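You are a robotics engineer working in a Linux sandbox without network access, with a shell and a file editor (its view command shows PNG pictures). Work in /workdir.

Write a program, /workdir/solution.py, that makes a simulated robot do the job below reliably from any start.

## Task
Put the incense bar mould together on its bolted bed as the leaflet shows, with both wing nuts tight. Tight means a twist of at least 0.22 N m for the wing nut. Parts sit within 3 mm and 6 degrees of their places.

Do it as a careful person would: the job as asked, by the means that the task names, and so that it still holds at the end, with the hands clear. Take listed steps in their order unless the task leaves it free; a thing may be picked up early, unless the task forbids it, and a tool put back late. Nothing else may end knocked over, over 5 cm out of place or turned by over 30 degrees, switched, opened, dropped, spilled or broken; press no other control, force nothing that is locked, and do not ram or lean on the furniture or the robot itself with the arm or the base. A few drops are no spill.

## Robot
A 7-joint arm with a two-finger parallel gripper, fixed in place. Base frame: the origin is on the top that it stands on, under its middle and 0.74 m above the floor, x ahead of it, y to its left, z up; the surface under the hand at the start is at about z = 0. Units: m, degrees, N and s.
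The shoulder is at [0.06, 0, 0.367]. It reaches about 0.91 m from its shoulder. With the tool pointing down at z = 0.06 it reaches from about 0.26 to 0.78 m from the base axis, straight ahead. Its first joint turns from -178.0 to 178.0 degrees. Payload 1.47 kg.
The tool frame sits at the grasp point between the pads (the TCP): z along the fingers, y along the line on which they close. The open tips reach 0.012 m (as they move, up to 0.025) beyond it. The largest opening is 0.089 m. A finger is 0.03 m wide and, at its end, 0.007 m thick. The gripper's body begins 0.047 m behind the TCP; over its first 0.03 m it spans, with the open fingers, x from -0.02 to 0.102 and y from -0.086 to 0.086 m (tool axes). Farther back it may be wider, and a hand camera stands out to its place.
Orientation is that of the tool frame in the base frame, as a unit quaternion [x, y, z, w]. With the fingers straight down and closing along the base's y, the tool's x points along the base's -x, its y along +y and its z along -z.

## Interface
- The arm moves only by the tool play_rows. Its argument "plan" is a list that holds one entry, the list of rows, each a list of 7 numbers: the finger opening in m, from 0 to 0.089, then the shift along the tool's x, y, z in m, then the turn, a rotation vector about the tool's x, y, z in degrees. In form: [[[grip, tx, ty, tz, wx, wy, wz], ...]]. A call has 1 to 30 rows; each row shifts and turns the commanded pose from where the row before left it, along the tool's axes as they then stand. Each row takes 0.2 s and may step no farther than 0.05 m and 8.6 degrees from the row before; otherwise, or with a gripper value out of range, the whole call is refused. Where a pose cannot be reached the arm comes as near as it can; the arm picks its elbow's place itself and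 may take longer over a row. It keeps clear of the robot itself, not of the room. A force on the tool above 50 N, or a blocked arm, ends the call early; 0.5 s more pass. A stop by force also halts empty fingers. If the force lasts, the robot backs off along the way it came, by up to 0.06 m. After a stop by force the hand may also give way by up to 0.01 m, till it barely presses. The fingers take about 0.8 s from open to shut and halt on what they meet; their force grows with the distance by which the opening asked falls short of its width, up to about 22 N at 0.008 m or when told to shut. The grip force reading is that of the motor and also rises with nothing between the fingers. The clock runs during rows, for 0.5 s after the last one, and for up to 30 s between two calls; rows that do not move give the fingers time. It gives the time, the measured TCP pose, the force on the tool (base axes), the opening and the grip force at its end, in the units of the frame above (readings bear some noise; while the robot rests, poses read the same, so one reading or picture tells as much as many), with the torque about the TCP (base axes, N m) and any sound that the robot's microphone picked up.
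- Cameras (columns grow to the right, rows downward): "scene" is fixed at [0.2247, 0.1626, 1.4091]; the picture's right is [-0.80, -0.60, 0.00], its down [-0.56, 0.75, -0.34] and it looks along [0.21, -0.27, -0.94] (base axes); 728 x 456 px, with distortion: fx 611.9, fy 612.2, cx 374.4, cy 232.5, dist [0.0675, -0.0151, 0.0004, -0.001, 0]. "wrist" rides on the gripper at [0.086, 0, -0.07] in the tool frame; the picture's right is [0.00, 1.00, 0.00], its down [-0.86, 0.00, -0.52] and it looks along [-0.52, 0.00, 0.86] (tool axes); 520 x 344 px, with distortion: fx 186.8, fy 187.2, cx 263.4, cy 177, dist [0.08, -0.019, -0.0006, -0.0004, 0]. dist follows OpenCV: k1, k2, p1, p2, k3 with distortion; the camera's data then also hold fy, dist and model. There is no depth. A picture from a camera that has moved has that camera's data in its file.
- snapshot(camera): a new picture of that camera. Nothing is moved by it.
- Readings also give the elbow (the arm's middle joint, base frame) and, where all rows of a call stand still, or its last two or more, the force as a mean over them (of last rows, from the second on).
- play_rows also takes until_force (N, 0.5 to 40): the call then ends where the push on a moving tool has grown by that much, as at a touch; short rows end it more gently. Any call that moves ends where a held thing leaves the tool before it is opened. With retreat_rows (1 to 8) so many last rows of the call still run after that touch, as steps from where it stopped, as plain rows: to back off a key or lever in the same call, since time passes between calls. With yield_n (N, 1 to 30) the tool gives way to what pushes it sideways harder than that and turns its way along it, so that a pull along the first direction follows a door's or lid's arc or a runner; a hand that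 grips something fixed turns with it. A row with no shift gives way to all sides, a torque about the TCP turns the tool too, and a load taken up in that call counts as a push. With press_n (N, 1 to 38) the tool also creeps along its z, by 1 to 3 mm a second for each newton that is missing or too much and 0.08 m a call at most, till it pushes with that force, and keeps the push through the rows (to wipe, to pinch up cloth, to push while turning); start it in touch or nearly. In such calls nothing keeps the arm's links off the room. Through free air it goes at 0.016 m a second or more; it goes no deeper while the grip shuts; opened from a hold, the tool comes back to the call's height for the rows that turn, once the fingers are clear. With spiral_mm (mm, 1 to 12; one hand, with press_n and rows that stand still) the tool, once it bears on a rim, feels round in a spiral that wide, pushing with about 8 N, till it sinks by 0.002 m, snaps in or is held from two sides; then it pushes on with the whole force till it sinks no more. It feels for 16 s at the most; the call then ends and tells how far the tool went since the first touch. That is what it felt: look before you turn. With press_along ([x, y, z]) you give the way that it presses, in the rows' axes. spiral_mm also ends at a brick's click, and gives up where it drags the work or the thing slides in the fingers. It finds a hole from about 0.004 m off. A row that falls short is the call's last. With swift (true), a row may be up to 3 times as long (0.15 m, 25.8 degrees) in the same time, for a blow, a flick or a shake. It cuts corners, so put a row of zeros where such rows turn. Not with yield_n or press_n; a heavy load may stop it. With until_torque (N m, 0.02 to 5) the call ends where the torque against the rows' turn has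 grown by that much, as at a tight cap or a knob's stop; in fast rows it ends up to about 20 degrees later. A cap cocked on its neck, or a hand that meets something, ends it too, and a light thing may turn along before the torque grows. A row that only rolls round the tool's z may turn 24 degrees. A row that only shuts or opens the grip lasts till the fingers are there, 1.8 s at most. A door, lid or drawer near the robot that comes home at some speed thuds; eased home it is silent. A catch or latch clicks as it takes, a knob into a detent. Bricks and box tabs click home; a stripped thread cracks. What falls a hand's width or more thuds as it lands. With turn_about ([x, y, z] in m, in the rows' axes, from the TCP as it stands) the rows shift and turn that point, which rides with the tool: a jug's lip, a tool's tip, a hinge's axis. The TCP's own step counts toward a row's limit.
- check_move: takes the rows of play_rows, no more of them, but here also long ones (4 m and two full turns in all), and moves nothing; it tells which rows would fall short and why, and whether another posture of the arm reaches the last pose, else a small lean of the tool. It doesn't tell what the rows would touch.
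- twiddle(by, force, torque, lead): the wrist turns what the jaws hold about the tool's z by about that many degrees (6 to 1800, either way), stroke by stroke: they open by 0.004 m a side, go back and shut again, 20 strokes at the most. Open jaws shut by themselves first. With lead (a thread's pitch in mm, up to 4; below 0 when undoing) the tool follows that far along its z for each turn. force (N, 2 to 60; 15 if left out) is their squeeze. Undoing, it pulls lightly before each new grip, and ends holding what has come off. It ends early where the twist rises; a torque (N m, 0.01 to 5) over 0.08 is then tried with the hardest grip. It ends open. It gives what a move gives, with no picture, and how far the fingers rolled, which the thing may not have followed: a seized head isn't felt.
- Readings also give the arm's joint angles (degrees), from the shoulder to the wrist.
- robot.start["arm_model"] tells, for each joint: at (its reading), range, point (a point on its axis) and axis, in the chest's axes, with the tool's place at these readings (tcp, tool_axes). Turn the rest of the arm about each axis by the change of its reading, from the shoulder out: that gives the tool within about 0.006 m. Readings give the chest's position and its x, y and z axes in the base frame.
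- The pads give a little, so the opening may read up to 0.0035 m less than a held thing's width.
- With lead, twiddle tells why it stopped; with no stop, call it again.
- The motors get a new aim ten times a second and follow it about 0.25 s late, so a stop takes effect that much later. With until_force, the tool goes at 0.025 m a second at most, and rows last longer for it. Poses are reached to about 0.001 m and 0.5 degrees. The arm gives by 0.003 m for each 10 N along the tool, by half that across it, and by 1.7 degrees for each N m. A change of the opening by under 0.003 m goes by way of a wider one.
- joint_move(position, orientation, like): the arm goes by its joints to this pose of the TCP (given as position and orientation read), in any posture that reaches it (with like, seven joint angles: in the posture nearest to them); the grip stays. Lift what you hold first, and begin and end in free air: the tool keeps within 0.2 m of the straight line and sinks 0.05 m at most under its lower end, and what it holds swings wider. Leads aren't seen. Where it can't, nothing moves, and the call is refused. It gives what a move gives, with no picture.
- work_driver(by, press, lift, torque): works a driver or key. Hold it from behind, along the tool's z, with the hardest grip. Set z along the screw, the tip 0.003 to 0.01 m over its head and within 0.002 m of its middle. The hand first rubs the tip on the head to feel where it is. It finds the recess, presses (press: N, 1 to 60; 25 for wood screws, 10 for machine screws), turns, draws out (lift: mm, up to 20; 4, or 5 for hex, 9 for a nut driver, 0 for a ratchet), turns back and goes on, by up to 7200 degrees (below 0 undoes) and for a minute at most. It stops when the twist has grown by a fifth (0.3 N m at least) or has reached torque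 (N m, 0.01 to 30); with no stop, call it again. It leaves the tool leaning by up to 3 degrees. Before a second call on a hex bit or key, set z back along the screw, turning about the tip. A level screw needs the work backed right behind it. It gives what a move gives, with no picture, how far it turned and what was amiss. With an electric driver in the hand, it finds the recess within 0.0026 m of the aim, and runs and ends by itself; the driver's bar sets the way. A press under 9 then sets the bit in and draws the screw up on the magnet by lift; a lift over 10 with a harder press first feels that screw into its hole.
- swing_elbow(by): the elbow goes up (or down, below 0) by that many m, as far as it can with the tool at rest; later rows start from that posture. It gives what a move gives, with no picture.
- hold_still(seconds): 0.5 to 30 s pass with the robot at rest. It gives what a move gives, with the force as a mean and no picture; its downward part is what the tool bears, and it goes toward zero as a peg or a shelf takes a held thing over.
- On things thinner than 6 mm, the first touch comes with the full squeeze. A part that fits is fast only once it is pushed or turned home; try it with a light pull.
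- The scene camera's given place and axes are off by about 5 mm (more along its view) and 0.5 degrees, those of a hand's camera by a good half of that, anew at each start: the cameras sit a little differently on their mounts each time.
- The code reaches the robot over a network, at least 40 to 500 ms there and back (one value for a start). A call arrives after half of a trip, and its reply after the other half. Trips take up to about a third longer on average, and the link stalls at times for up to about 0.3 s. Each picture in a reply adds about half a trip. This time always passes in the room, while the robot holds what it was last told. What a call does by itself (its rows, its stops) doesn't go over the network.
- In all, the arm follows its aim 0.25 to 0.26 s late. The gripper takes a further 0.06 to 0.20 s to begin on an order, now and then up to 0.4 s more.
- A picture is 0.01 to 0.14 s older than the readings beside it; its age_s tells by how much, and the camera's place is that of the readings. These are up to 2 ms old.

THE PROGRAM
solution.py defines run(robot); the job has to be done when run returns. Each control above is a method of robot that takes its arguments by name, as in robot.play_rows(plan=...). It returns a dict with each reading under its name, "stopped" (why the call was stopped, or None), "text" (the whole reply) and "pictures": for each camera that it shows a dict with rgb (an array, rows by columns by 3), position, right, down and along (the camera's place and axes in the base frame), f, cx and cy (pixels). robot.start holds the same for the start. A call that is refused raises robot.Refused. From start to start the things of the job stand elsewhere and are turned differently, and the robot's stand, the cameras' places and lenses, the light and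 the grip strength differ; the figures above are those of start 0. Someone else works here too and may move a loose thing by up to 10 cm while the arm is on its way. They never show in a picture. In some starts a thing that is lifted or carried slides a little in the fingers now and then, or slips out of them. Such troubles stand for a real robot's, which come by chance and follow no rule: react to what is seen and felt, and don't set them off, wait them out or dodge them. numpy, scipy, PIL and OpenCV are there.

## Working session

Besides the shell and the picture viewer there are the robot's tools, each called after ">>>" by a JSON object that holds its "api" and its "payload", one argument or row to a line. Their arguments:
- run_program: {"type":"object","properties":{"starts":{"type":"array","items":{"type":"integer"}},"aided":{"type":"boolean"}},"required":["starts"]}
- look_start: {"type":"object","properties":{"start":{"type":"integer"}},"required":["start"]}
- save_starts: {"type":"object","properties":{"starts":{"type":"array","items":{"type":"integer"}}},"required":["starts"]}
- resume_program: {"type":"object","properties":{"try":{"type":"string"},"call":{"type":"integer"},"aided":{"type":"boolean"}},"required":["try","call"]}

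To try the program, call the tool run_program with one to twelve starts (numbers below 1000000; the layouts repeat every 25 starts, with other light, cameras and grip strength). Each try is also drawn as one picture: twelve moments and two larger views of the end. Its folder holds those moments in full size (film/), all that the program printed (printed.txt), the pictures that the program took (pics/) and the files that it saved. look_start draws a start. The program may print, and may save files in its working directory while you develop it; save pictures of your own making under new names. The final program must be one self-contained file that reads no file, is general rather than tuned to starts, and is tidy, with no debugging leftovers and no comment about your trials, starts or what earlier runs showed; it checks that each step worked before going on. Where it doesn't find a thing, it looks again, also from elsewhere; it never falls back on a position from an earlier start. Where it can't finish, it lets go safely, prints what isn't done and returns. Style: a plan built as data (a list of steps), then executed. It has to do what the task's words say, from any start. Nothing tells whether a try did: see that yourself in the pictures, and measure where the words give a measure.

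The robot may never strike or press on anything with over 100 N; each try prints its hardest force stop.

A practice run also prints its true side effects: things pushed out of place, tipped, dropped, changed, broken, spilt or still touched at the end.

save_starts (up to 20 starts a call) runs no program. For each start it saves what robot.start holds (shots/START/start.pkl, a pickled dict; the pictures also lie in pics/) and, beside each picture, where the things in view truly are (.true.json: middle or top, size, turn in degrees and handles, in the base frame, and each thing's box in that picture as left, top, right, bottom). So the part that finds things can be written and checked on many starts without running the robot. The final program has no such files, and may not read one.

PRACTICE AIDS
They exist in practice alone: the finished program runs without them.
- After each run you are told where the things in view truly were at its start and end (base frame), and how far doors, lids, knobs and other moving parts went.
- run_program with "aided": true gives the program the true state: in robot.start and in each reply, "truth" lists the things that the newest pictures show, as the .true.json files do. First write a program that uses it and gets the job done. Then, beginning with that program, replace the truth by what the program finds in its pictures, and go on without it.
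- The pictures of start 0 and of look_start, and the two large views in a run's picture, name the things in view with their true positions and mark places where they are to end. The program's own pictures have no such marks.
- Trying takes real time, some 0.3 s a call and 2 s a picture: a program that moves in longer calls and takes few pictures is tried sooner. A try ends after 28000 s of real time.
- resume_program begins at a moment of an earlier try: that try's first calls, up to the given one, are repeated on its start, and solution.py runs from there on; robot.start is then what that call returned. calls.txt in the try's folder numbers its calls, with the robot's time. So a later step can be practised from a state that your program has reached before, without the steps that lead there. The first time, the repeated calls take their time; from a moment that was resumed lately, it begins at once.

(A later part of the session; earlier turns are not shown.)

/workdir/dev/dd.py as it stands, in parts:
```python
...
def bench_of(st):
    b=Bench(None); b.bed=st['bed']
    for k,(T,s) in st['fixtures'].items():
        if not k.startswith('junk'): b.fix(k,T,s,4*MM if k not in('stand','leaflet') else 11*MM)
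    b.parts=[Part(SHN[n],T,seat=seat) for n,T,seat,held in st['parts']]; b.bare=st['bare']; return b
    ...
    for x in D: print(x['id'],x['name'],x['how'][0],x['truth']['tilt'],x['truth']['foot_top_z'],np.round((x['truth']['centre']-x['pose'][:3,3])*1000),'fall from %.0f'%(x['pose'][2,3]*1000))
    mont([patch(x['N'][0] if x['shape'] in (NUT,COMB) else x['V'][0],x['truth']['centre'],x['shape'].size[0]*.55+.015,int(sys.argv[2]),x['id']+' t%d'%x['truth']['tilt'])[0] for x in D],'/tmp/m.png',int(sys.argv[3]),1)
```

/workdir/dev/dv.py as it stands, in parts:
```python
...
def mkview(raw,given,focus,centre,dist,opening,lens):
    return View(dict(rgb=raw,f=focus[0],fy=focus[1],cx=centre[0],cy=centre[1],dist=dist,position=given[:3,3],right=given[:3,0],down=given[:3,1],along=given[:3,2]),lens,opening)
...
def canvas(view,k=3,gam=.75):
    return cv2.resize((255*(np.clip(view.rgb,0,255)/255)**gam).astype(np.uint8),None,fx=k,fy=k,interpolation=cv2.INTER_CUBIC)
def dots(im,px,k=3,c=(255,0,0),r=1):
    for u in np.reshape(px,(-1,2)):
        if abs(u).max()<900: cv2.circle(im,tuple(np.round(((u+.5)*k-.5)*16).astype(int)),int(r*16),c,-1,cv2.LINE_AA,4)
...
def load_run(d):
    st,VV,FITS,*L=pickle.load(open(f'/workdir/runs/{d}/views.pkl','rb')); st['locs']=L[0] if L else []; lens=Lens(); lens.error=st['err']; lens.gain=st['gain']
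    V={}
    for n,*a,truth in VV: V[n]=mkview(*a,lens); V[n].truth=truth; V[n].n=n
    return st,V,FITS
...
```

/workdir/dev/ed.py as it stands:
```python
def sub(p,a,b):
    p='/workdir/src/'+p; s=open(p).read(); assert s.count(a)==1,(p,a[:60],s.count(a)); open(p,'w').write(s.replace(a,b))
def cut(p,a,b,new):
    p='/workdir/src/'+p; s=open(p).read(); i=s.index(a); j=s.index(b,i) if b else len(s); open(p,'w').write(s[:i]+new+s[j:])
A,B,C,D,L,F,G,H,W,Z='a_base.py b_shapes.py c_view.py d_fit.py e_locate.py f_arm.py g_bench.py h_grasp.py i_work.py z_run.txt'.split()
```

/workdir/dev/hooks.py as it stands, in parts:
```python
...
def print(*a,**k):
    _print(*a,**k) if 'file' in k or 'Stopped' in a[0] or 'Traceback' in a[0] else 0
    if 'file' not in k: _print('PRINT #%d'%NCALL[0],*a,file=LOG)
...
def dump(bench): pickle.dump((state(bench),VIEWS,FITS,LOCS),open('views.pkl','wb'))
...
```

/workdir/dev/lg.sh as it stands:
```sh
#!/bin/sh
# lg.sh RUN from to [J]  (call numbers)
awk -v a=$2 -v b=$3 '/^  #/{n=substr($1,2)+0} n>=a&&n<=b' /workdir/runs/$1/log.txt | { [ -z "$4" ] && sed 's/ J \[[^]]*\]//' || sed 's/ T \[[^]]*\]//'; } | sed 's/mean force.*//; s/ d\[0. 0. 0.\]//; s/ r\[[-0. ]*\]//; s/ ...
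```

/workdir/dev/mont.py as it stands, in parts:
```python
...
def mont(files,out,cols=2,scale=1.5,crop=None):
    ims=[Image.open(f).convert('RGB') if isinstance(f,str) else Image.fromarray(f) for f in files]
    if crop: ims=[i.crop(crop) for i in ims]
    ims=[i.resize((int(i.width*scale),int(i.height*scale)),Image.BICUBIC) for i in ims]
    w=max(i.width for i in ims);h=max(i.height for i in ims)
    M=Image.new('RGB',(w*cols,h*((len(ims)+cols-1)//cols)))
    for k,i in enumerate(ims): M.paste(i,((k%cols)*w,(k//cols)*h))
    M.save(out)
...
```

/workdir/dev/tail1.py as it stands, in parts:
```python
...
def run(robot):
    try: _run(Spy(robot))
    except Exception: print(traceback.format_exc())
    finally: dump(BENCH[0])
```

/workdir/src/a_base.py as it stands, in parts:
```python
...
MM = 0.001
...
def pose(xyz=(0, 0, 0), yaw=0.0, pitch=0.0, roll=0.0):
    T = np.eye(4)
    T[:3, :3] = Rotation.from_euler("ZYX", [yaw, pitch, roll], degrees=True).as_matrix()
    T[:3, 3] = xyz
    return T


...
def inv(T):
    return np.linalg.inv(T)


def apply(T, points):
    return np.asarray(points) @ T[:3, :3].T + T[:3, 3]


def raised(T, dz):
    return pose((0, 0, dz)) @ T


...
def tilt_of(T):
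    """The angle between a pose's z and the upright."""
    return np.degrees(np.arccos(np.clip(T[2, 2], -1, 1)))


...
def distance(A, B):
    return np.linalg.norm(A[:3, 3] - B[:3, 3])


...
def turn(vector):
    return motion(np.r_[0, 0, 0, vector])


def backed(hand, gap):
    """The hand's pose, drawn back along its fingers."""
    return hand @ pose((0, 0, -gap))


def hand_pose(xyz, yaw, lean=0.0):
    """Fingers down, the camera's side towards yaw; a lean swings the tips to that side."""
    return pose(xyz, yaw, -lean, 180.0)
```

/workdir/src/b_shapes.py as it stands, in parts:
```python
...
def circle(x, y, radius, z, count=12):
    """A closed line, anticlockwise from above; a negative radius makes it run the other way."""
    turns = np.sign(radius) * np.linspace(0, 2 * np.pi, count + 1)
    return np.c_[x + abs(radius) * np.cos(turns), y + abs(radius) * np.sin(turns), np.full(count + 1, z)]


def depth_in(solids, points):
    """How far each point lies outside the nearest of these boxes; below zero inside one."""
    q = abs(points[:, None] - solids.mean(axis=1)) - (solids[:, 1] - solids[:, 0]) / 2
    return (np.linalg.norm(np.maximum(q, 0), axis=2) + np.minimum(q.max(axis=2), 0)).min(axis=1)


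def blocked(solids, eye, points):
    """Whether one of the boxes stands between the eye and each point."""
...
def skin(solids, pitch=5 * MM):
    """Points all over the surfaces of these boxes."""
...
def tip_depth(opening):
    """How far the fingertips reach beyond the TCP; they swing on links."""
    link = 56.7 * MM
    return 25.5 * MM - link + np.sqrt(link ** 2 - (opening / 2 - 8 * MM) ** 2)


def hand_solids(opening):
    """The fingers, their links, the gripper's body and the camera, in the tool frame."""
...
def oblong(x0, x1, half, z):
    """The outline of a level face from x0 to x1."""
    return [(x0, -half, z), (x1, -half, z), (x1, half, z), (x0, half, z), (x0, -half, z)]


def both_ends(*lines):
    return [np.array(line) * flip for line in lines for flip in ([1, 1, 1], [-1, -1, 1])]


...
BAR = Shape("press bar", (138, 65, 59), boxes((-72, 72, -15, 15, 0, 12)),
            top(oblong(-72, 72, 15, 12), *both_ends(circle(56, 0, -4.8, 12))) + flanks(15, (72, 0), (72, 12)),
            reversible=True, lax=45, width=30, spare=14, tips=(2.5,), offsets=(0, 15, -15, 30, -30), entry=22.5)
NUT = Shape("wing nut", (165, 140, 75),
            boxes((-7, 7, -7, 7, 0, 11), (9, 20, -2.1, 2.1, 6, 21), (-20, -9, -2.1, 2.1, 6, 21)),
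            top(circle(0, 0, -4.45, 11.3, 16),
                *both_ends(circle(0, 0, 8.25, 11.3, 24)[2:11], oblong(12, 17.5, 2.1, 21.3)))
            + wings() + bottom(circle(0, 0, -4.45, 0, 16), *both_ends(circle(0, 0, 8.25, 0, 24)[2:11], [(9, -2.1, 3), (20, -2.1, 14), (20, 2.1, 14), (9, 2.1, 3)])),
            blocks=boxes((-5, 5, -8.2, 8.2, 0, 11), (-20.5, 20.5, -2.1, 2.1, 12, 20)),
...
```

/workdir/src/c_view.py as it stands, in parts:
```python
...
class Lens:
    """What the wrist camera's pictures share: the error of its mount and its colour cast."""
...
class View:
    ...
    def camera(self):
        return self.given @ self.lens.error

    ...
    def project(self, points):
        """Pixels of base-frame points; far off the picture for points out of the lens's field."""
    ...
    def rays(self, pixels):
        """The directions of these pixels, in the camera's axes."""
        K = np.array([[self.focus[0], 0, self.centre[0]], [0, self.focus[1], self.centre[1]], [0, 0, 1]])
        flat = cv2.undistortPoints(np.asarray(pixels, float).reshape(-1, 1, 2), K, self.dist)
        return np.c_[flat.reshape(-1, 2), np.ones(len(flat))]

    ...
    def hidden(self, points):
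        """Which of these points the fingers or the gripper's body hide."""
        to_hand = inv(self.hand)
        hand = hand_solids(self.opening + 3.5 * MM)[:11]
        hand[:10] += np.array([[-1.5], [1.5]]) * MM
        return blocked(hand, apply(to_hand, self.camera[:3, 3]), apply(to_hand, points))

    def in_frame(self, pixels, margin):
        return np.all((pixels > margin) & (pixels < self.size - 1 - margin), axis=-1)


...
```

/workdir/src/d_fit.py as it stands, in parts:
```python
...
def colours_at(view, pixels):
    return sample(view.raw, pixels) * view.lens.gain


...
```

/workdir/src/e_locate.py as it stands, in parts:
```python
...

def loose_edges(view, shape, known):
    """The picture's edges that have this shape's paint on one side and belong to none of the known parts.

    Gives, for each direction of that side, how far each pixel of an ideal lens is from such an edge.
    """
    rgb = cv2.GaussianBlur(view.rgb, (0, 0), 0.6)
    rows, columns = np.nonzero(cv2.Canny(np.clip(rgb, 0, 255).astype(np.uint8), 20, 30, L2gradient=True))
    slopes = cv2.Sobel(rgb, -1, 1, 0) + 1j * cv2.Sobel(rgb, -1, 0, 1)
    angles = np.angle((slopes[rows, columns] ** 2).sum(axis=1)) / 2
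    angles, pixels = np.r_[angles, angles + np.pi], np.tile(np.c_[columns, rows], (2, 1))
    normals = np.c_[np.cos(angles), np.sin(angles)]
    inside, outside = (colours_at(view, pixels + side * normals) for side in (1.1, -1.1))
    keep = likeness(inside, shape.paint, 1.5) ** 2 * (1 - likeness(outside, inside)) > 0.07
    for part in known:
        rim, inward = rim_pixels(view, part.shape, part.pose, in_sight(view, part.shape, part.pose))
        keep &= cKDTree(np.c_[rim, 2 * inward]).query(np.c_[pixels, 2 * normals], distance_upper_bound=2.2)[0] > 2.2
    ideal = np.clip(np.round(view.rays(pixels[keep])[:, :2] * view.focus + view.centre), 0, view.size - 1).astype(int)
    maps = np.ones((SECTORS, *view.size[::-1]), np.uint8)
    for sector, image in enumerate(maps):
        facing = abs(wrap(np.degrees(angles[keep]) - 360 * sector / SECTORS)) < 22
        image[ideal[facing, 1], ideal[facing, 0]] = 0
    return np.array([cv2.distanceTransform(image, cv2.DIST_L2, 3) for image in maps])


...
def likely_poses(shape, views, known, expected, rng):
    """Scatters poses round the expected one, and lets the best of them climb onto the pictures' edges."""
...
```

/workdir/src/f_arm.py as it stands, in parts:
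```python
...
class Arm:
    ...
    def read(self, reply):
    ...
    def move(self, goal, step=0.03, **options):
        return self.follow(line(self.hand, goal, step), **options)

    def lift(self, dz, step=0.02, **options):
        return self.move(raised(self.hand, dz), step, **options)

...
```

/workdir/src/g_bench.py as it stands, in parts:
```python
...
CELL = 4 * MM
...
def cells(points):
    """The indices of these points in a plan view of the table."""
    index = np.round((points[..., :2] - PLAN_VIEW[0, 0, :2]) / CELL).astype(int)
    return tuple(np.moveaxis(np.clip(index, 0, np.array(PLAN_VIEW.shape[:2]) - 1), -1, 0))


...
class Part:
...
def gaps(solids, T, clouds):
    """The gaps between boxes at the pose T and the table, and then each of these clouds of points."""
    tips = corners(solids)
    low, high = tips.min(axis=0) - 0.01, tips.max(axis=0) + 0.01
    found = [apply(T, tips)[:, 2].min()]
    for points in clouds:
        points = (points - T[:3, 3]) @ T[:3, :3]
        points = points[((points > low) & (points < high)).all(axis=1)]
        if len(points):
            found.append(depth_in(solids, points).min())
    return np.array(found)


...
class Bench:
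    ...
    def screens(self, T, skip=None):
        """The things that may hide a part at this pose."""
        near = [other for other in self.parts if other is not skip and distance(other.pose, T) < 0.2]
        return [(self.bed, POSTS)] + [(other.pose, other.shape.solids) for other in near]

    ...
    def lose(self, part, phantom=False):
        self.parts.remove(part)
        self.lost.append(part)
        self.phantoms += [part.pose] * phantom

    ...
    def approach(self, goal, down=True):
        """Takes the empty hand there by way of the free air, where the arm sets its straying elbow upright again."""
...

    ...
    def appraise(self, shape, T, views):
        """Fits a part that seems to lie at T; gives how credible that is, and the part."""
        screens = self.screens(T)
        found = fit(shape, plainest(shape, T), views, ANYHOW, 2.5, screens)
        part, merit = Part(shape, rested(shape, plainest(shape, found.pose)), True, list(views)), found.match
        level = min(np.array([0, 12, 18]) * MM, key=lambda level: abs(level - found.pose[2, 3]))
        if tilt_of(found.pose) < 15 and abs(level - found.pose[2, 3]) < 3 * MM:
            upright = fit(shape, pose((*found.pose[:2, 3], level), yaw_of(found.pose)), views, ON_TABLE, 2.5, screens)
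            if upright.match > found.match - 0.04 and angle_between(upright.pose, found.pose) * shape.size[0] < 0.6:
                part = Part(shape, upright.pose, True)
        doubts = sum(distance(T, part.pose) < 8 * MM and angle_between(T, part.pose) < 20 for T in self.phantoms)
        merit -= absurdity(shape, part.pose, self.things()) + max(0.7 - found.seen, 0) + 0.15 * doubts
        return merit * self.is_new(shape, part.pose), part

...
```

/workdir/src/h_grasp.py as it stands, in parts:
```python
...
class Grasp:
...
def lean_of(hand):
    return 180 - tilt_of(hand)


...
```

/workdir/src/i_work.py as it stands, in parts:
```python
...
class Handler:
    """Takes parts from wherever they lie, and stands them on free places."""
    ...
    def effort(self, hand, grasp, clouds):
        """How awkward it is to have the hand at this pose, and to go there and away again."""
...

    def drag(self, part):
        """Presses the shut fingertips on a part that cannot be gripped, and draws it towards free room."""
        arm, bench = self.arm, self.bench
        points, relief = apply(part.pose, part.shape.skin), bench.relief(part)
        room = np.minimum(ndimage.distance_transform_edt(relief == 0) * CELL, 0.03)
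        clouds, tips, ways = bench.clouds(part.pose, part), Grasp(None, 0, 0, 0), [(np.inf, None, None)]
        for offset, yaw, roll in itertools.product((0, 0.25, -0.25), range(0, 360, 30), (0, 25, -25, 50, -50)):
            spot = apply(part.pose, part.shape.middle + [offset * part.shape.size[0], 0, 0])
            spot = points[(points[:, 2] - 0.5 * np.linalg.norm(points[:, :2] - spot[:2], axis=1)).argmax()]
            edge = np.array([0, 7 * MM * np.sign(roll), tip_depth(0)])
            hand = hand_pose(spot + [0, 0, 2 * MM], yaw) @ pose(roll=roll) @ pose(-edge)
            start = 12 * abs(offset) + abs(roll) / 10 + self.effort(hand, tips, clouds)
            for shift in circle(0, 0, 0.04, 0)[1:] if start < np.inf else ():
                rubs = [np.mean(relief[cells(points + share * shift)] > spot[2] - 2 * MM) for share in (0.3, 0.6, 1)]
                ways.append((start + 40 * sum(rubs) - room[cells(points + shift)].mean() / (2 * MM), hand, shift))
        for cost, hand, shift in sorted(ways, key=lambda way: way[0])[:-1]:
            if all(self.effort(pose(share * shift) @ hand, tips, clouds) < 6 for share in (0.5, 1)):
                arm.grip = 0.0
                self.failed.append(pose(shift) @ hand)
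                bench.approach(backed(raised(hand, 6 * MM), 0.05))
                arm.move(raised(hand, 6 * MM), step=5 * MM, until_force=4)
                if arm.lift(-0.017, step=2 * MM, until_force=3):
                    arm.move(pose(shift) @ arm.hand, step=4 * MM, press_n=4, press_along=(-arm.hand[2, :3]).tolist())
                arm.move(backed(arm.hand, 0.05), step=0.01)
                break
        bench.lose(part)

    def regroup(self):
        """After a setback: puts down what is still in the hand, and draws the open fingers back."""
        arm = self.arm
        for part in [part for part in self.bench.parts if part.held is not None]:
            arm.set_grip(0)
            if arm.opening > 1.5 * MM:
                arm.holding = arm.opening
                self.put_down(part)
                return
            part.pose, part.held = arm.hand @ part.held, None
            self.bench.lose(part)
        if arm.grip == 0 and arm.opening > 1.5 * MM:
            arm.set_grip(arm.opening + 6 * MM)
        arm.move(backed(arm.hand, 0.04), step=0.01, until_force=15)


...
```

```bash
cd /workdir; cat > /tmp/e.py <<'E'
exec(open('/workdir/dev/ed.py').read())
sub(L,'''def loose_edges(''','''def brassy(colours):
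    """Which colours have the wing nuts' hue, in light or in shade; wood is redder."""
    red, green, blue = np.moveaxis(colours, -1, 0)
    return (red - blue > 0.25 * red + 3) & (green - blue > 0.6 * (red - blue)) & (green < red)


def brass_fit(T, views, screens):
    """How well a wing nut at this pose covers the brass that the pictures show there, and only that."""
    core = np.vstack([circle(0, 0, 6.3, 5.5), *both_ends([(11, 0, 9), (13, 0, 13), (17, 0, 15), (15, 0, 18)])]) * MM
    filled, covered = [], []
    for view in views:
        pixels, scale = view.project(apply(T, core)), view.focus[0] / distance(T, view.camera)
        shown = view.in_frame(pixels, 1) & ~view.hidden(apply(T, core))
        for place, solids in screens:
            shown &= ~blocked(solids, apply(inv(place), view.camera[:3, 3]), apply(inv(place) @ T, core))
        filled += list(brassy(colours_at(view, pixels))[shown])
        gap = cKDTree(view.project(apply(T, NUT.skin))).query(np.argwhere(brassy(view.rgb))[:, ::-1])[0] / scale
        covered += list(gap[gap < 0.02] < 3 * MM)
    return np.sum(filled) / (len(filled) + 2) * np.sum(covered) / (len(covered) + 2)


def loose_edges(''')
sub(L,"""    for part in known:
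        rim""","""    if shape is NUT:
        keep &= brassy(inside)
    for part in known:
        rim""")
E
python /tmp/e.py; cd dev; cat > t35.py <<'E'
from dd import *
import time
def nutcases():
    C=pickle.load(open('/workdir/dev/nutcases.pkl','rb'))
    for c in C:
        lens=Lens(); lens.error=c['err']; lens.gain=c['gain']; c['V']=[mkview(*v,lens) for v in c['V']]
    return C
if __name__=='__main__':
  k=int(sys.argv[1]); out={}
  for c in nutcases()[k::2]:
    b=bench_of(c['st']); V=c['V']; R=[]
    for T in likely_poses(NUT,V,b.parts,c['T'],np.random.default_rng(0)):
        m,p=b.appraise(NUT,T,V); R.append((m,p.pose,bool(p.views),brass_fit(p.pose,V,b.screens(p.pose)),T))
    out[c['id']]=R
  pickle.dump(out,open('/tmp/r%d.pkl'%k,'wb'))
E
(OMP_NUM_THREADS=1 OPENBLAS_NUM_THREADS=1 python t35.py 0 & OMP_NUM_THREADS=1 OPENBLAS_NUM_THREADS=1 python t35.py 1; wait)
```

```text
Traceback (most recent call last):
  File "/workdir/dev/t35.py", line 12, in <module>
    for T in likely_poses(NUT,V,b.parts,c['T'],np.random.default_rng(0)):
             ~~~~~~~~~~~~^^^^^^^^^^^^^^^^^^^^^^^^^^^^^^^^^^^^^^^^^^^^^^^
  File "<string>", line 726, in likely_poses
  File "<string>", line 699, in loose_edges
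  File "<string>", line 362, in rays
cv2.error: OpenCV(4.12.0) /io/opencv/modules/calib3d/src/undistort.dispatch.cpp:347: error: (-215:Assertion failed) CV_IS_MAT(_src) && CV_IS_MAT(_dst) && (_src->rows == 1 || _src->cols == 1) && (_dst->rows == 1 || _dst->cols == 1) && _src->cols + _src->rows - 1 == _dst->rows + _dst->cols - 1 && (CV_MAT_TYPE(_src->type) == CV_32FC2 || CV_MAT_TYPE(_src->type) == CV_64FC2) && (CV_MAT_TYPE(_dst->type) == CV_32FC2 || CV_MAT_TYPE(_dst->type) == CV_64FC2) in function 'cvUndistortPointsInternal'

Traceback (most recent call last):
  File "/workdir/dev/t35.py", line 12, in <module>
    for T in likely_poses(NUT,V,b.parts,c['T'],np.random.default_rng(0)):
             ~~~~~~~~~~~~^^^^^^^^^^^^^^^^^^^^^^^^^^^^^^^^^^^^^^^^^^^^^^^
  File "<string>", line 726, in likely_poses
  File "<string>", line 699, in loose_edges
  File "<string>", line 362, in rays
cv2.error: OpenCV(4.12.0) /io/opencv/modules/calib3d/src/undistort.dispatch.cpp:347: error: (-215:Assertion failed) CV_IS_MAT(_src) && CV_IS_MAT(_dst) && (_src->rows == 1 || _src->cols == 1) && (_dst->rows == 1 || _dst->cols == 1) && _src->cols + _src->rows - 1 == _dst->rows + _dst->cols - 1 && (CV_MAT_TYPE(_src->type) == CV_32FC2 || CV_MAT_TYPE(_src->type) == CV_64FC2) && (CV_MAT_TYPE(_dst->type) == CV_32FC2 || CV_MAT_TYPE(_dst->type) == CV_64FC2) in function 'cvUndistortPointsInternal'
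```

```bash
cd /workdir; cat > /tmp/e.py <<'E'
exec(open('/workdir/dev/ed.py').read())
sub(C,'''        flat = cv2.undistortPoints(np.asarray(pixels, float).reshape(-1, 1, 2), K, self.dist)
        return np.c_[flat.reshape(-1, 2), np.ones(len(flat))]''','''        flat = cv2.undistortPoints(np.asarray(pixels, float)[:, None], K, self.dist) if len(pixels) else []
        return np.c_[np.reshape(flat, (-1, 2)), np.ones(len(flat))]''')
E
python /tmp/e.py; grep -n "rays(\|on_plane(" src/*.py; cd dev; (OMP_NUM_THREADS=1 OPENBLAS_NUM_THREADS=1 python t35.py 0 & OMP_NUM_THREADS=1 OPENBLAS_NUM_THREADS=1 python t35.py 1; wait)
```

```text
src/c_view.py:54:    def rays(self, pixels):
src/c_view.py:60:    def on_plane(self, pixels, z):
src/c_view.py:63:        rays = self.rays(pixels) @ camera[:3, :3].T
src/d_fit.py:137:    middle = view.on_plane([[view.centre[0], 0.42 * view.size[1]]], level + heights[counts.argmax()])[0]
src/e_bed.py:16:    places = view.on_plane(peaks(spots, 5, 0.03)[:500], BOLTS[0, 2])
src/e_locate.py:45:    ideal = np.clip(np.round(view.rays(pixels[keep])[:, :2] * view.focus + view.centre), 0, view.size - 1).astype(int)
Still running in the background as job /tmp/bash_jobs.1000/04ea7dabf0f5 (pid 8365).
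```

```bash
cd /workdir; cat > /tmp/e.py <<'E'
exec(open('/workdir/dev/ed.py').read())
cut(W,'    def drag(self','    def regroup','''    def way_to_drag(self, part):
        """A pose of the shut hand with its lowest corner on top of a part, and a shift towards free room; or None."""
        bench, rng = self.bench, self.bench.rng
        points, relief = apply(part.pose, part.shape.skin), bench.relief(part)
        top, clouds, shut = points[:, 2].max(), bench.clouds(part.pose, part), Grasp(None, 0, 0, 0)
        tips, touches, ways = np.array(oblong(-11 * MM, 11 * MM, 5 * MM, tip_depth(0))), [], []
        for spot in rng.choice(points[points[:, 2] > top - 8 * MM], 900):
            frame = turn(rng.normal(size=3) * [0.45, 0.45, 0]) @ hand_pose((0, 0, 0), rng.uniform(0, 360))
            hand = pose(spot + [0, 0, 2 * MM] - min(apply(frame, tips), key=lambda tip: tip[2])) @ frame
            aside = np.linalg.norm(spot - points.mean(axis=0)) / part.shape.size[0]
            touches.append((12 * aside + lean_of(hand) / 10 + self.effort(hand, shut, clouds), hand))
        room = np.minimum(ndimage.distance_transform_edt(relief == 0) * CELL, 0.03)
        for shift in circle(0, 0, 0.04, 0)[1:]:
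            rubs = sum(np.mean(relief[cells(points + share * shift)] > top - 4 * MM) for share in (0.3, 0.6, 1))
            pull = 40 * rubs - room[cells(points + shift)].mean() / (2 * MM)
            for cost, hand in sorted(touches, key=lambda touch: touch[0])[:15]:
                cost += pull + sum(self.effort(pose(share * shift) @ hand, shut, clouds) for share in (0.4, 1))
                ways += [(cost, hand, shift)] * bool(cost < np.inf)
        return min(ways, key=lambda way: way[0])[1:] if ways else None

    def drag(self, part):
        """Presses the shut fingertips on a part that cannot be gripped, and draws it towards free room."""
        arm, way = self.arm, self.way_to_drag(part)
        if way:
            hand, shift = way
            arm.grip = 0.0
            self.failed.append(pose(shift) @ hand)
            self.bench.approach(backed(raised(hand, 0.012), 0.05))
            arm.move(raised(hand, 0.012), step=5 * MM, until_force=4)
            if arm.lift(-0.024, step=2 * MM, until_force=3):
                arm.move(pose(shift) @ arm.hand, step=4 * MM, press_n=4, press_along=(-arm.hand[2, :3]).tolist())
            arm.lift(0.012)
            arm.move(backed(arm.hand, 0.05), step=0.01)
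        self.bench.lose(part)

''')
E
python /tmp/e.py; cd dev; cat > t32.py <<'E'
from t35 import *
for c in nutcases():
  if c['P'] is not None and (c['id'] in ('39#1231','39#1263') or c['id'].startswith('47') and c['t']['tilt']==58):
    P=c['P']; b=bench_of(c['st']); part=Part(NUT,P,True); b.parts.append(part)
    h=Handler(None,b); t=time.time(); w=h.way_to_drag(part); B=inv(b.bed)
    print(c['id'],'%.1fs'%(time.time()-t),np.round(apply(B,P[:3,3])*1000),w and (np.round(apply(B@w[0],(0,0,tip_depth(0)))*1000),np.round((B@w[0])[:3,2],2),np.round(B[:3,:3]@w[1]*1000)),flush=True)
E
python t32.py
```

```text
39#1231 37.5s [18. 43. 28.] None
39#1263 40.7s [18. 43. 26.] None
47#458 41.0s [-26.  45.  20.] (array([-46.,  41.,  41.]), array([-0.04,  0.17, -0.98]), array([-10.,  39.,   0.]))
47#683 39.6s [-27.  44.  19.] (array([-40.,  49.,  39.]), array([ 0.06,  0.06, -1.  ]), array([-10.,  39.,   0.]))
47#816 52.3s [-52.  -6.  45.] (array([-64.,  -7.,  61.]), array([-0.05, -0.01, -1.  ]), array([-10.,  39.,   0.]))
47#846 37.7s [ 51. 149.   1.] (array([ 62., 167.,  17.]), array([ 0.03,  0.03, -1.  ]), array([ 39., -10.,   0.]))
47#1024 34.8s [-160. -152.   29.] (array([-166., -139.,   36.]), array([ 0.04,  0.08, -1.  ]), array([39., 10.,  0.]))
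47#1190 33.4s [-27.  43.  17.] None
```

```bash
cd /workdir/dev; cat > t36.py <<'E'
from t35 import *
R={**pickle.load(open('/tmp/r0.pkl','rb')),**pickle.load(open('/tmp/r1.pkl','rb'))}
C=nutcases()
def er(c,P): return np.linalg.norm(apply(P,(0,0,.0106))-c['t']['centre'])*1000, abs(tilt_of(P)-c['t']['tilt'])
def ok(c,P): e=er(c,P); return e[0]<4.5 and e[1]<20
print(len(C),'old ok',sum(c['P'] is not None and ok(c,c['P']) for c in C),'old wrong',sum(c['P'] is not None and not ok(c,c['P']) for c in C))
print('has ok candidate',sum(any(ok(c,r[1]) for r in R[c['id']]) for c in C))
for w in (0,.3,.5,.7,1):
  for th in (.45,.5,.55,.6):
    res=[max(R[c['id']],key=lambda r:(1-w)*r[0]+w*r[3]*(r[0]!=0)) for c in C]; s=[(1-w)*r[0]+w*r[3]*(r[0]!=0) for r in res]
    print(w,th,'ok',sum(x>th and ok(c,r[1]) for c,r,x in zip(C,res,s)),'wrong',sum(x>th and not ok(c,r[1]) for c,r,x in zip(C,res,s)),'far',sum(x>th and er(c,r[1])[0]>15 for c,r,x in zip(C,res,s)),end=' | ')
  print()
w=.5
for c in C:
    rs=sorted(R[c['id']],key=lambda r:-((1-w)*r[0]+w*r[3]*(r[0]!=0))); r=rs[0]; g=[x for x in rs if ok(c,x[1])]
    if not ok(c,r[1]) or r[0]+r[3]<1.2 or c['t']['tilt']==0 and r[2]: print(c['id'],'t%d'%c['t']['tilt'],'m%.2f b%.2f e%.0f %.0f'%(r[0],r[3],*er(c,r[1])),'loose' if r[2] else '','' if ok(c,r[1]) else ('| ok m%.2f b%.2f'%(g[0][0],g[0][3]) if g else '| none'))
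E
python t36.py
```

```text
166 old ok 115 old wrong 4
has ok candidate 121
0 0.45 ok 118 wrong 15 far 11 | 0 0.5 ok 117 wrong 12 far 8 | 0 0.55 ok 116 wrong 10 far 7 | 0 0.6 ok 115 wrong 7 far 4 | 
0.3 0.45 ok 119 wrong 12 far 7 | 0.3 0.5 ok 119 wrong 8 far 5 | 0.3 0.55 ok 119 wrong 6 far 3 | 0.3 0.6 ok 118 wrong 6 far 3 | 
0.5 0.45 ok 119 wrong 15 far 6 | 0.5 0.5 ok 119 wrong 11 far 5 | 0.5 0.55 ok 119 wrong 8 far 5 | 0.5 0.6 ok 119 wrong 6 far 4 | 
0.7 0.45 ok 119 wrong 22 far 10 | 0.7 0.5 ok 119 wrong 18 far 8 | 0.7 0.55 ok 119 wrong 13 far 6 | 0.7 0.6 ok 119 wrong 12 far 5 | 
1 0.45 ok 117 wrong 26 far 10 | 1 0.5 ok 117 wrong 26 far 10 | 1 0.55 ok 117 wrong 22 far 9 | 1 0.6 ok 117 wrong 22 far 9 | 
28#649 t0 m0.98 b0.80 e1 0 loose 
39#1207 t114 m0.59 b0.88 e17 13 loose | none
39#1223 t114 m0.27 b0.81 e8 1 loose | none
39#1231 t114 m0.78 b0.85 e4 24 loose | ok m0.67 b0.83
39#1239 t114 m0.45 b0.61 e8 57 loose | none
39#1255 t114 m0.09 b0.71 e12 75 loose | none
39#1375 t114 m0.04 b0.63 e6 0 loose | none
39#1391 t114 m0.09 b0.39 e27 18 loose | none
39#1399 t114 m0.31 b0.63 e10 11 loose | none
39#1415 t114 m0.17 b0.44 e7 56 loose | none
39#1423 t114 m-0.00 b0.44 e30 62 loose | none
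39#1467 t114 m0.03 b0.09 e69 7 loose | none
39#1475 t114 m0.35 b0.52 e14 99 loose | none
39#1483 t114 m0.27 b0.01 e477 46 loose | none
39#1491 t114 m0.03 b0.76 e8 58 loose | none
39#1499 t114 m0.15 b0.13 e63 84 loose | none
39#1507 t114 m0.25 b0.02 e481 51 loose | none
39#1515 t114 m0.22 b0.00 e505 24 loose | none
39#1523 t114 m0.37 b0.46 e9 11 loose | none
39#1544 t114 m0.36 b0.60 e12 108 loose | none
39#1560 t114 m0.45 b0.55 e12 81 loose | none
39#1568 t114 m0.11 b0.64 e34 47 loose | none
39#1576 t114 m0.42 b0.04 e444 8 loose | none
39#1584 t114 m0.70 b0.00 e416 8 loose | none
39#1592 t114 m0.31 b0.00 e63 63 loose | none
16#788 t0 m0.98 b0.86 e1 1 loose 
21#536 t0 m0.96 b0.84 e1 1 loose 
21#669 t0 m0.96 b0.84 e1 2 loose 
24#424 t0 m0.94 b0.89 e1 0 loose 
24#622 t0 m0.98 b0.81 e1 0 loose 
47#450 t58 m0.75 b0.74 e19 7 loose | none
47#675 t58 m0.45 b0.69 e11 32 loose | none
47#745 t58 m0.23 b0.54 e15 2 loose | none
47#761 t58 m0.18 b0.00 e489 2 loose | none
47#769 t58 m0.42 b0.72 e67 24 loose | none
47#777 t58 m0.74 b0.80 e6 6 loose | ok m0.70 b0.81
47#785 t58 m-0.01 b0.00 e184 109 loose | none
47#793 t58 m0.11 b0.03 e544 76 loose | none
47#816 t58 m0.62 b0.84 e50 2 loose | none
47#846 t58 m0.98 b0.97 e139 58  | none
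47#992 t58 m0.37 b0.50 e3 50 loose | none
47#1000 t58 m0.29 b0.70 e16 66 loose | none
47#1008 t58 m0.17 b0.34 e63 54 loose | none
47#1016 t58 m0.59 b0.11 e402 47 loose | none
47#1024 t58 m0.28 b0.09 e70 49 loose | none
47#1042 t58 m0.35 b0.25 e33 49 loose | none
47#1058 t58 m0.27 b0.81 e15 47 loose | none
47#1066 t58 m0.34 b0.01 e333 3 loose | none
47#1074 t58 m0.57 b0.07 e403 3 loose | none
47#1082 t58 m0.58 b0.02 e353 2 loose | none
47#1090 t58 m0.13 b0.02 e433 57 loose | none
47#1174 t58 m0.18 b0.00 e517 45 loose | none
47#1182 t58 m0.27 b0.00 e529 19 loose | none
47#1597 t0 m0.97 b0.89 e1 1 loose 
6#372 t0 m0.95 b0.87 e1 0 loose 
6#458 t0 m0.97 b0.81 e1 0 loose 
6#503 t0 m0.97 b0.81 e0 1 loose 
```

```bash
cd /workdir; cat > /tmp/e.py <<'E'
exec(open('/workdir/dev/ed.py').read())
sub(G,'''True, list(views)), found.match
''','''True, list(views)), found.match
        if shape is NUT:    # it is small and often lies in shade, so its hue tells as much as its edges
            merit = (merit + brass_fit(found.pose, views, screens)) / 2
''')
E
python /tmp/e.py; cd dev; cat > t37.py <<'E'
from t35 import *
for c in nutcases():
  if c['id'] in ('39#1263','47#1190'):
    P=c['P']; b=bench_of(c['st']); part=Part(NUT,P,True); b.parts.append(part); B=inv(b.bed); rng=b.rng
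    h=Handler(None,b); points=apply(P,NUT.skin); top=points[:,2].max(); clouds=b.clouds(P,part); shut=Grasp(None,0,0,0)
    print(c['id'],np.round(apply(B@P,np.array([(20,0,17),(-20,0,17),(0,0,0),(0,0,11)])*MM)*1000).tolist(),top)
    tips=np.array(oblong(-11 * MM, 11 * MM, 5 * MM, tip_depth(0))); R=[]; t=time.time()
    for spot in rng.choice(points[points[:, 2] > top - 16 * MM], 2500):
            frame = turn(rng.normal(size=3) * [0.45, 0.45, 0]) @ hand_pose((0, 0, 0), rng.uniform(0, 360))
            hand = pose(spot + [0, 0, 2 * MM] - min(apply(frame, tips), key=lambda tip: tip[2])) @ frame
            R.append((gaps(hand_solids(0),hand,clouds).min(),spot,hand))
    print(time.time()-t)
    for g,spot,hand in sorted(R,key=lambda r:-r[0])[:8]: print('%.1f'%(g*1000),np.round(apply(B,spot)*1000),np.round((B@hand)[:3,2],2),np.round((B@hand)[:3,0],2),h.effort(hand,shut,clouds))
E
python t37.py
```

```text
39#1263 [[14.0, 67.0, 17.0], [-5.0, 32.0, 19.0], [18.0, 43.0, 26.0], [9.0, 47.0, 21.0]] 0.03185877918358497
54.58798885345459
4.7 [19. 65. 22.] [-0.1  -0.85 -0.52] [-0.96  0.21 -0.15] inf
2.4 [17. 51. 27.] [-0.39 -0.79 -0.48] [-0.24 -0.42  0.88] inf
2.3 [22. 63. 24.] [-0.45  0.09 -0.89] [-0.11 -0.99 -0.05] 4.907412241700772
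2.1 [24. 62. 20.] [-0.54  0.2  -0.82] [-0.2  -0.97 -0.1 ] 2.2535452975698016
1.7 [17. 62. 22.] [-0.7  -0.49 -0.52] [-0.48  0.86 -0.15] 4.287878831637305
1.3 [21. 48. 18.] [-0.62 -0.38 -0.68] [-0.34 -0.66  0.67] inf
1.3 [21. 48. 18.] [-0.52 -0.46 -0.72] [ 0.67  0.31 -0.68] inf
1.1 [18. 57. 24.] [-0.64 -0.17 -0.75] [ 0.05  0.96 -0.26] inf
47#1190 [[-50.0, 56.0, 16.0], [-33.0, 26.0, 36.0], [-27.0, 43.0, 17.0], [-36.0, 42.0, 23.0]] 0.03869857895091183
54.60400438308716
10.3 [-48.  48.  25.] [ 0.42  0.08 -0.91] [ 0.13 -0.99 -0.02] 1.6133466197161517
9.1 [-37.  47.  23.] [ 0.71 -0.13 -0.69] [0.39 0.89 0.23] inf
8.0 [-48.  48.  25.] [ 0.47 -0.14 -0.87] [-0.58 -0.79 -0.18] inf
7.9 [-48.  48.  25.] [ 0.15 -0.49 -0.86] [ 0.97 -0.08  0.21] inf
7.8 [-37.  52.  24.] [ 0.83  0.03 -0.55] [0.33 0.77 0.55] 1.1829666457068013
6.4 [-37.  52.  24.] [ 0.4  -0.28 -0.87] [ 0.86 -0.22  0.46] inf
5.6 [-48.  48.  25.] [-0.05 -0.38 -0.92] [-1.   -0.05  0.08] inf
5.3 [-37.  52.  24.] [ 0.43 -0.13 -0.9 ] [0.89 0.24 0.39] inf
```

```bash
cd /workdir; cat > /tmp/e.py <<'E'
exec(open('/workdir/dev/ed.py').read())
sub(W,"points[points[:, 2] > top - 8 * MM], 900)","points[points[:, 2] > top - 16 * MM], 1000)")
sub(W,"""            self.bench.approach(backed(raised(hand, 0.012), 0.05))
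            arm.move(raised(hand, 0.012), step=5 * MM, until_force=4)
            if arm.lift(-0.024,""","""            self.bench.approach(backed(raised(hand, 0.016), 0.05))
            arm.move(raised(hand, 0.016), step=5 * MM, until_force=4)
            if arm.lift(-0.026,""")
sub(W,"""            touches.append((12 * aside + lean_of(hand) / 10 + self.effort(hand, shut, clouds), hand))
""","""            touches.append((12 * aside + lean_of(hand) / 10 + self.effort(hand, shut, clouds), hand))
        touches = sorted(touches, key=lambda touch: touch[0])[:15]
""")
sub(W,"for cost, hand in sorted(touches, key=lambda touch: touch[0])[:15]:","for cost, hand in touches:")
sub(G,'''        points = (points - T[:3, 3]) @ T[:3, :3]
        points = points[((points > low) & (points < high)).all(axis=1)]
''','''        points = (points - T[:3, 3]) @ T[:3, :3]
        points = points[((points > low) & (points < high)).all(axis=1)]
''')
E
python /tmp/e.py; cd dev; python - <<'E'
from t35 import *
import cProfile,pstats
c=[c for c in nutcases() if c['id']=='47#1190'][0]
P=c['P']; b=bench_of(c['st']); part=Part(NUT,P,True); b.parts.append(part); h=Handler(None,b)
cProfile.run('w=h.way_to_drag(part)','/tmp/p'); pstats.Stats('/tmp/p').sort_stats('tottime').print_stats(6); print(w)
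E
```

```text
Tue Dec 22 06:44:57 2026    /tmp/p

         1914320 function calls (1913972 primitive calls) in 31.228 seconds

   Ordered by: internal time
   List reduced from 145 to 6 due to restriction <6>

   ncalls  tottime  percall  cumtime  percall filename:lineno(function)
   153909   14.042    0.000   14.042    0.000 {method 'reduce' of 'numpy.ufunc' objects}
    15352    4.970    0.000   17.876    0.001 <string>:117(depth_in)
     1223    3.464    0.003   25.585    0.021 <string>:980(gaps)
     1223    1.263    0.001    2.539    0.002 <string>:132(corners)
    25840    0.946    0.000    3.152    0.000 <string>:1369(<genexpr>)


(array([[ 0.9974,  0.0665, -0.0272,  0.3481],
       [ 0.0717, -0.9463,  0.3151,  0.0432],
       [-0.0048, -0.3162, -0.9487,  0.0513],
       [ 0.    ,  0.    ,  0.    ,  1.    ]]), array([-0.0346,  0.02  ,  0.    ]))
```

```bash
cd /workdir; dev/lg.sh 022_start42 553 590 | cut -c1-185; cat dev/t27.py; python dev/t27.py 022_start28
```

```text
 #553 t1224 join n1 p [ 328.3 -322.6 329.8] F [-0.2, 0.2, -0.5] T [0.0, -0.01, 0.03] w22.9
 #554 t1227 n9 d[ 88.1 0.7 239.6] r[ 0.2 -9.9 0.1] p [ 374.5 -377.7 84.2] F [1.2, -0.2, 0.5] T [0.01, -0.03, -0.02] w22.9
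 fit check_place wing nut [547, 549, 551, 555] m0.92 s1.00 moved [-0.1 -0.1 -0.2] [ 5.1 -2.7 1. ]
 fit check_place wing nut [555] m0.93 s1.00 moved [-0.1 0.1 -0. ] [-0.1 -0. -0.1]
 #556 t1230 n4 d[-0.2 1.1 39.8] r[-0.3 -0.9 -0.7] p [ 366.8 -374.6 46.3] F [-2.1, -2.9, 2.1] T [0.18, -0.26, -0.03] w22.9
 fit check_place wing nut [547, 549, 551, 555, 557] m0.91 s1.00 moved [0.3 0.5 0. ] [ 4.5 -2.3 0.3]
 fit check_place wing nut [557] m0.88 s0.72 moved [0. 0.1 0.1] [-0.2 0.1 -0. ]
 #558 t1232 n2 d[ 0.1 -2.8 2. ] r[-0.5 -0. -0. ] p [ 367.1 -375.3 46.2] F [-6.2, -4.3, 8.1] T [0.47, -0.7, -0.01] w22.3
 #559 t1233 n2 d[-0. -2.8 1. ] r[-0.5 -1. 0.5] p [ 366.4 -374.1 46.7] F [-10.0, -3.9, 9.4] T [0.49, -0.95, 0.04] w21.9
 #560 t1234 n2 d[ 1.5 -2.9 1.8] r[-0.5 0. -0.5] p [ 367.6 -374.7 46.3] F [-14.9, -5.8, 13.7] T [0.68, -1.35, 0.18] w21.6
 #561 t1236 n2 d[ 0.2 -2.8 2. ] r[-0.5 -0. -0. ] p [ 368.3 -375.5 45.7] F [-17.6, -6.1, 16.2] T [0.83, -1.64, 0.19] w21.6
 #562 t1237 n5 d[ 0. -0. 13.1] UF5 p [ 368.1 -375.7 44. ] F [-0.7, 0.2, -1.1] T [0.04, -0.01, -0.01] w22.8 stopped in row 3: TOUCH
PRINT #562 Setback: the fingers met something beside the wing nut.
regroup
 #563 t1240 n4 d[ -0. -0. -40.] UF15 p [ 373.5 -381.7 84.4] F [0.0, 0.1, 0.1] T [-0.06, 0.0, 0.0] w22.8
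choose
 drop None cpu 0.0
relay
grip wing nut
 at [ 353. -361. 9.] grasp [ -6. -28.6 5.5] [-90. 0. -0.] w11+12 lean 26 span/roll [517. -1.]
 #564 t1246 n9 d[ -97.6 -3.8 -236.8] r[-0.9 10.1 0. ] p [ 325.1 -323.8 328.5] F [-0.7, -0.3, -0.3] T [0.0, 0.0, 0.03] w26.7
 #565 t1248 join n1 p [ 328.7 -323.2 329.8] F [-0.4, 1.1, 0.2] T [-0.02, 0.02, -0.01] w26.7
 #566 t1250 n9 d[119.6 1.4 227.7] r[ -0.1 -26. -0.1] p [ 372.9 -378.7 80.9] F [1.1, 0.2, -0.3] T [-0.02, 0.01, 0.01] w26.7
 fit check_place wing nut [547, 549, 551, 555, 557, 567] m0.91 s1.00 moved [ 0.1 0.4 -0. ] [ 4.9 -2.3 -0.2]
 fit check_place wing nut [567] m0.89 s0.99 moved [-0. 0. -0.] [ 0. -0. -0.1]
 #568 t1253 n4 d[ 1.7 -1. 39.3] r[ 0. 0.3 -0. ] p [ 366.8 -370.9 49.4] F [-0.4, -3.0, 9.3] T [0.38, -0.49, -0.17] w27.2
 fit check_place wing nut [547, 549, 551, 555, 557, 567, 569] m0.91 s1.00 moved [0.2 0.6 0.1] [ 5.7 -2.1 -0.1]
 fit check_place wing nut [569] m0.87 s0.98 moved [0. 0.1 0. ] [ 0.1 -0. -0.2]
 #570 t1255 n2 d[-3.5 -0.9 6.1] r[-1. -0. 0.5] p [ 365.9 -370.7 49.9] F [3.6, -9.3, 10.7] T [0.66, -0.49, -0.6] w27.9
 #571 t1256 n2 d[-1.8 -1. 6.4] r[-0.5 -0.5 0. ] p [ 365.7 -370.5 49.5] F [2.7, -10.4, 20.7] T [1.0, -0.99, -0.77] w28.4
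 #572 t1258 n2 d[-2.3 -1. 5.5] r[-0.5 -0.5 0. ] p [ 365.5 -370. 49.1] F [5.5, -14.1, 24.0] T [1.21, -1.16, -0.86] w28.4
 #573 t1259 n2 d[-2.3 -0.9 5.5] r[-1. 0. -0.] p [ 365.3 -370.3 49.4] F [7.3, -19.8, 28.3] T [1.57, -1.33, -1.24] w28.5
 #574 t1260 n5 d[ 0. -0. 14.5] UF5 p [ 364.9 -370.9 48.9] F [0.3, -0.9, -0.6] T [0.0, -0.01, -0.03] w26.7 stopped in row 3: TOUCH
PRINT #574 Setback: the fingers met something beside the wing nut.
regroup
 #575 t1263 n4 d[ -0. 0. -40.] UF15 p [ 376.1 -383.8 84.4] F [0.3, -0.8, 0.6] T [0.01, -0.03, 0.03] w26.7
choose
 drop None cpu 0.0
relay
grip wing nut
 at [ 353. -361. 9.] grasp [ -3.3 -29.7 5.5] [-87.8 23.5 -23.5] w11+12 lean 5 span/roll [389. -0.]
 #576 t1269 n9 d[-132.4 -1. -218.5] r[-0.7 24.5 -0. ] p [ 327.3 -324.7 332.3] F [0.4, 0.6, 1.0] T [0.0, -0.01, 0.0] w22.9
 #577 t1270 join n1 p [ 328.5 -323. 330.2] F [0.7, 0.5, 1.0] T [0.01, -0.01, 0.02] w22.9
 #578 t1273 n9 d[ 42.5 0.7 242.3] r[ 0. 4.9 -0.4] p [ 361. -363.2 88.8] F [-0.1, 0.7, 0.7] T [-0.01, -0.04, 0.0] w22.9
 fit check_place wing nut [547, 549, 551, 555, 557, 567, 569, 579] m0.91 s1.00 moved [ 0.2 0.3 -0.1] [ 4.9 -2.4 0.1]
 fit check_place wing nut [579] m0.90 s1.00 moved [ 0. 0. -0.1] [-0.1 0.1 -0. ]
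 #580 t1276 n4 d[-1. 0.4 39.2] r[ 0.1 -0.2 -0.1] p [ 361.7 -364.8 49.4] F [0.5, 0.3, -0.2] T [0.0, -0.04, 0.0] w22.9
 fit check_place wing nut [547, 549, 551, 555, 557, 567, 569, 579, 581] m0.88 s1.00 moved [0.3 0.3 0.1] [ 4.3 -2.5 0.2]
 fit check_place wing nut [581] m0.81 s0.83 moved [ 0.2 0. -0.1] [-0.2 0.1 0. ]
 #582 t1278 n2 d[ 1.4 -0.1 0.1] r[ 0. -0.5 -0.5] p [ 362.8 -365.6 49.9] F [0.2, 0.4, 0.5] T [-0.04, -0.01, 0.0] w22.9
 #583 t1280 n5 d[ 0. 0. 13.1] UF5 p [ 363.7 -366.7 37.5] F [0.0, -0.8, 0.1] T [-0.03, 0.02, 0.0] w22.9 stopped in row 5: TOUCH
 #584 t1282 n2 d[-1.4 0.1 -0.1] p [ 362.9 -366.4 38.1] F [-0.9, -0.2, 0.9] T [0.02, 0.0, -0.03] w22.9
 #585 t1283 n2 d[-0.1 0. 1. ] p [ 362.9 -366.2 38.1] F [-0.3, -2.1, 3.2] T [0.03, -0.04, 0.0] w22.9
 #586 t1284 n2 d[-0.1 0. 1. ] p [ 363. -366. 38.1] F [0.5, -1.5, 4.7] T [0.07, -0.03, -0.01] w22.9
 #587 t1286 n2 d[-0.1 0. 1. ] p [ 364.1 -365.2 37.6] F [-0.4, -1.1, 7.7] T [0.21, -0.01, 0.0] w23.5
 #588 t1287 n2 p [ 364.3 -364.7 36.7] F [1.3, 0.7, 6.3] T [0.07, -0.01, 0.0] w12.6 
PRINT #588 Setback: the fingers missed the wing nut.
regroup
 #589 t1290 n2 p [ 363.8 -364.7 37.7] F [-0.6, -1.7, 2.2] T [0.02, 0.04, 0.03] w18.3 
 #590 t1292 n5 d[ 0. -0. -40.] UF15 p [ 361. -363.2 74.2] F [-0.1, 0.2, -0.2] T [0.03, 0.0, 0.01] w18.8
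from dv import *
for run in sys.argv[1:]:
    st,V,F=load_run(run); last={}
    print(run,'bed',np.round(st['bed'][:3,3]*1000),'yaw %.0f'%yaw_of(st['bed']),'leaflet',np.round(st['fixtures']['leaflet'][0][:3,3]*1000) if 'leaflet' in st['fixtures'] else None)
    for n,v in V.items():
        for t in v.truth or []:
            if t['name'] in('mould leaflet','parts rack','liner rest'):
                c=np.array(t['centre'])
                if t['name'] in last and np.linalg.norm(c-last[t['name']][1])>.002: print('  ',t['name'],'moved between',last[t['name']][0],n,np.round((c-last[t['name']][1])*1000))
                last[t['name']]=(n,c)
022_start28 bed [ 436. -269.    0.] yaw 0 leaflet [ 419. -486.    0.]
```

```bash
cd /workdir/dev; python - <<'E'
from dd import *
st,V,F=load_run('022_start42')
bar=[p for p in st['parts'] if p[0]=='press bar'][0][1]
print(np.round(apply(inv(st['bed']),bar[:3,3])*1000,1))
pts=apply(bar,skin(BAR.solids,1*MM))
for n,Fo,To in ((557,[-10.0, -3.9, 9.4],[0.49, -0.95, 0.04]),(569,[2.7,-10.4,20.7],[1.0,-.99,-.77])):
    H=V[n].hand; Fo=np.array(Fo); To=np.array(To)
    d=np.linalg.norm(np.cross(pts-H[:3,3],Fo)-To,axis=1)/np.linalg.norm(Fo); p=pts[d.argmin()]
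    q=apply(inv(H),pts); g=depth_in(hand_solids(V[n].opening),q)
    print(n,'line miss',d.min()*1000,'tool',apply(inv(H),p)*1000,'F tool',Fo@H[:3,:3],'| model gap',g.min()*1000,q[g.argmin()]*1000,'w',V[n].opening*500,'tip',tip_depth(V[n].opening)*1000)
    r0=np.cross(Fo,To)/(Fo@Fo); print('   line',(r0@H[:3,:3])*1000)
E
```

```text
[ 0.4 -1.  76.3]
557 line miss 4.030189806892517 tool [  8.0733 -67.5553 -40.9284] F tool [-5.1892 10.0748 -8.6683] | model gap 7.920417712619225 [  4.2126 -61.3601 -33.2008] w 11.45 tip 25.39494235353544
   line [ -1.2663 -49.1936 -56.4163]
569 line miss 5.421972360754852 tool [ -4.5933 -62.3454 -39.3006] F tool [ -0.133    4.2779 -22.9262] | model gap 3.770293264375012 [ -1.859  -59.3703 -34.0401] w 13.6 tip 25.222779087882582
   line [ -4.09  -67.285 -12.531]
```

```bash
cd /workdir/dev; python - <<'E'
from dd import *
st,V,F=load_run('022_start42')
ims=[]
for want in (0.004,0.023,0.045,0.089):
    v=min([v for v in V.values() if v.hand[2,3]>.07],key=lambda v:abs(v.opening-want)); im=canvas(v,2,.6); w=v.opening*500
    for y in (40,50,60,70,80):
        for z in (-25,-35,-45):
            for x,c in ((10,(255,0,0)),):
                for s in (1,-1): dots(im,v.project(apply(v.hand,np.array([x,s*y,z])*MM)),2,(0,255,0) if y==60 else c,2)
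    cv2.putText(im,'open %.0f'%(2*w),(5,400),0,.8,(255,255,0),2); ims.append(im[370:])
mont(ims,'/tmp/m.png',1,1)
E
```

```text
(no output)
```

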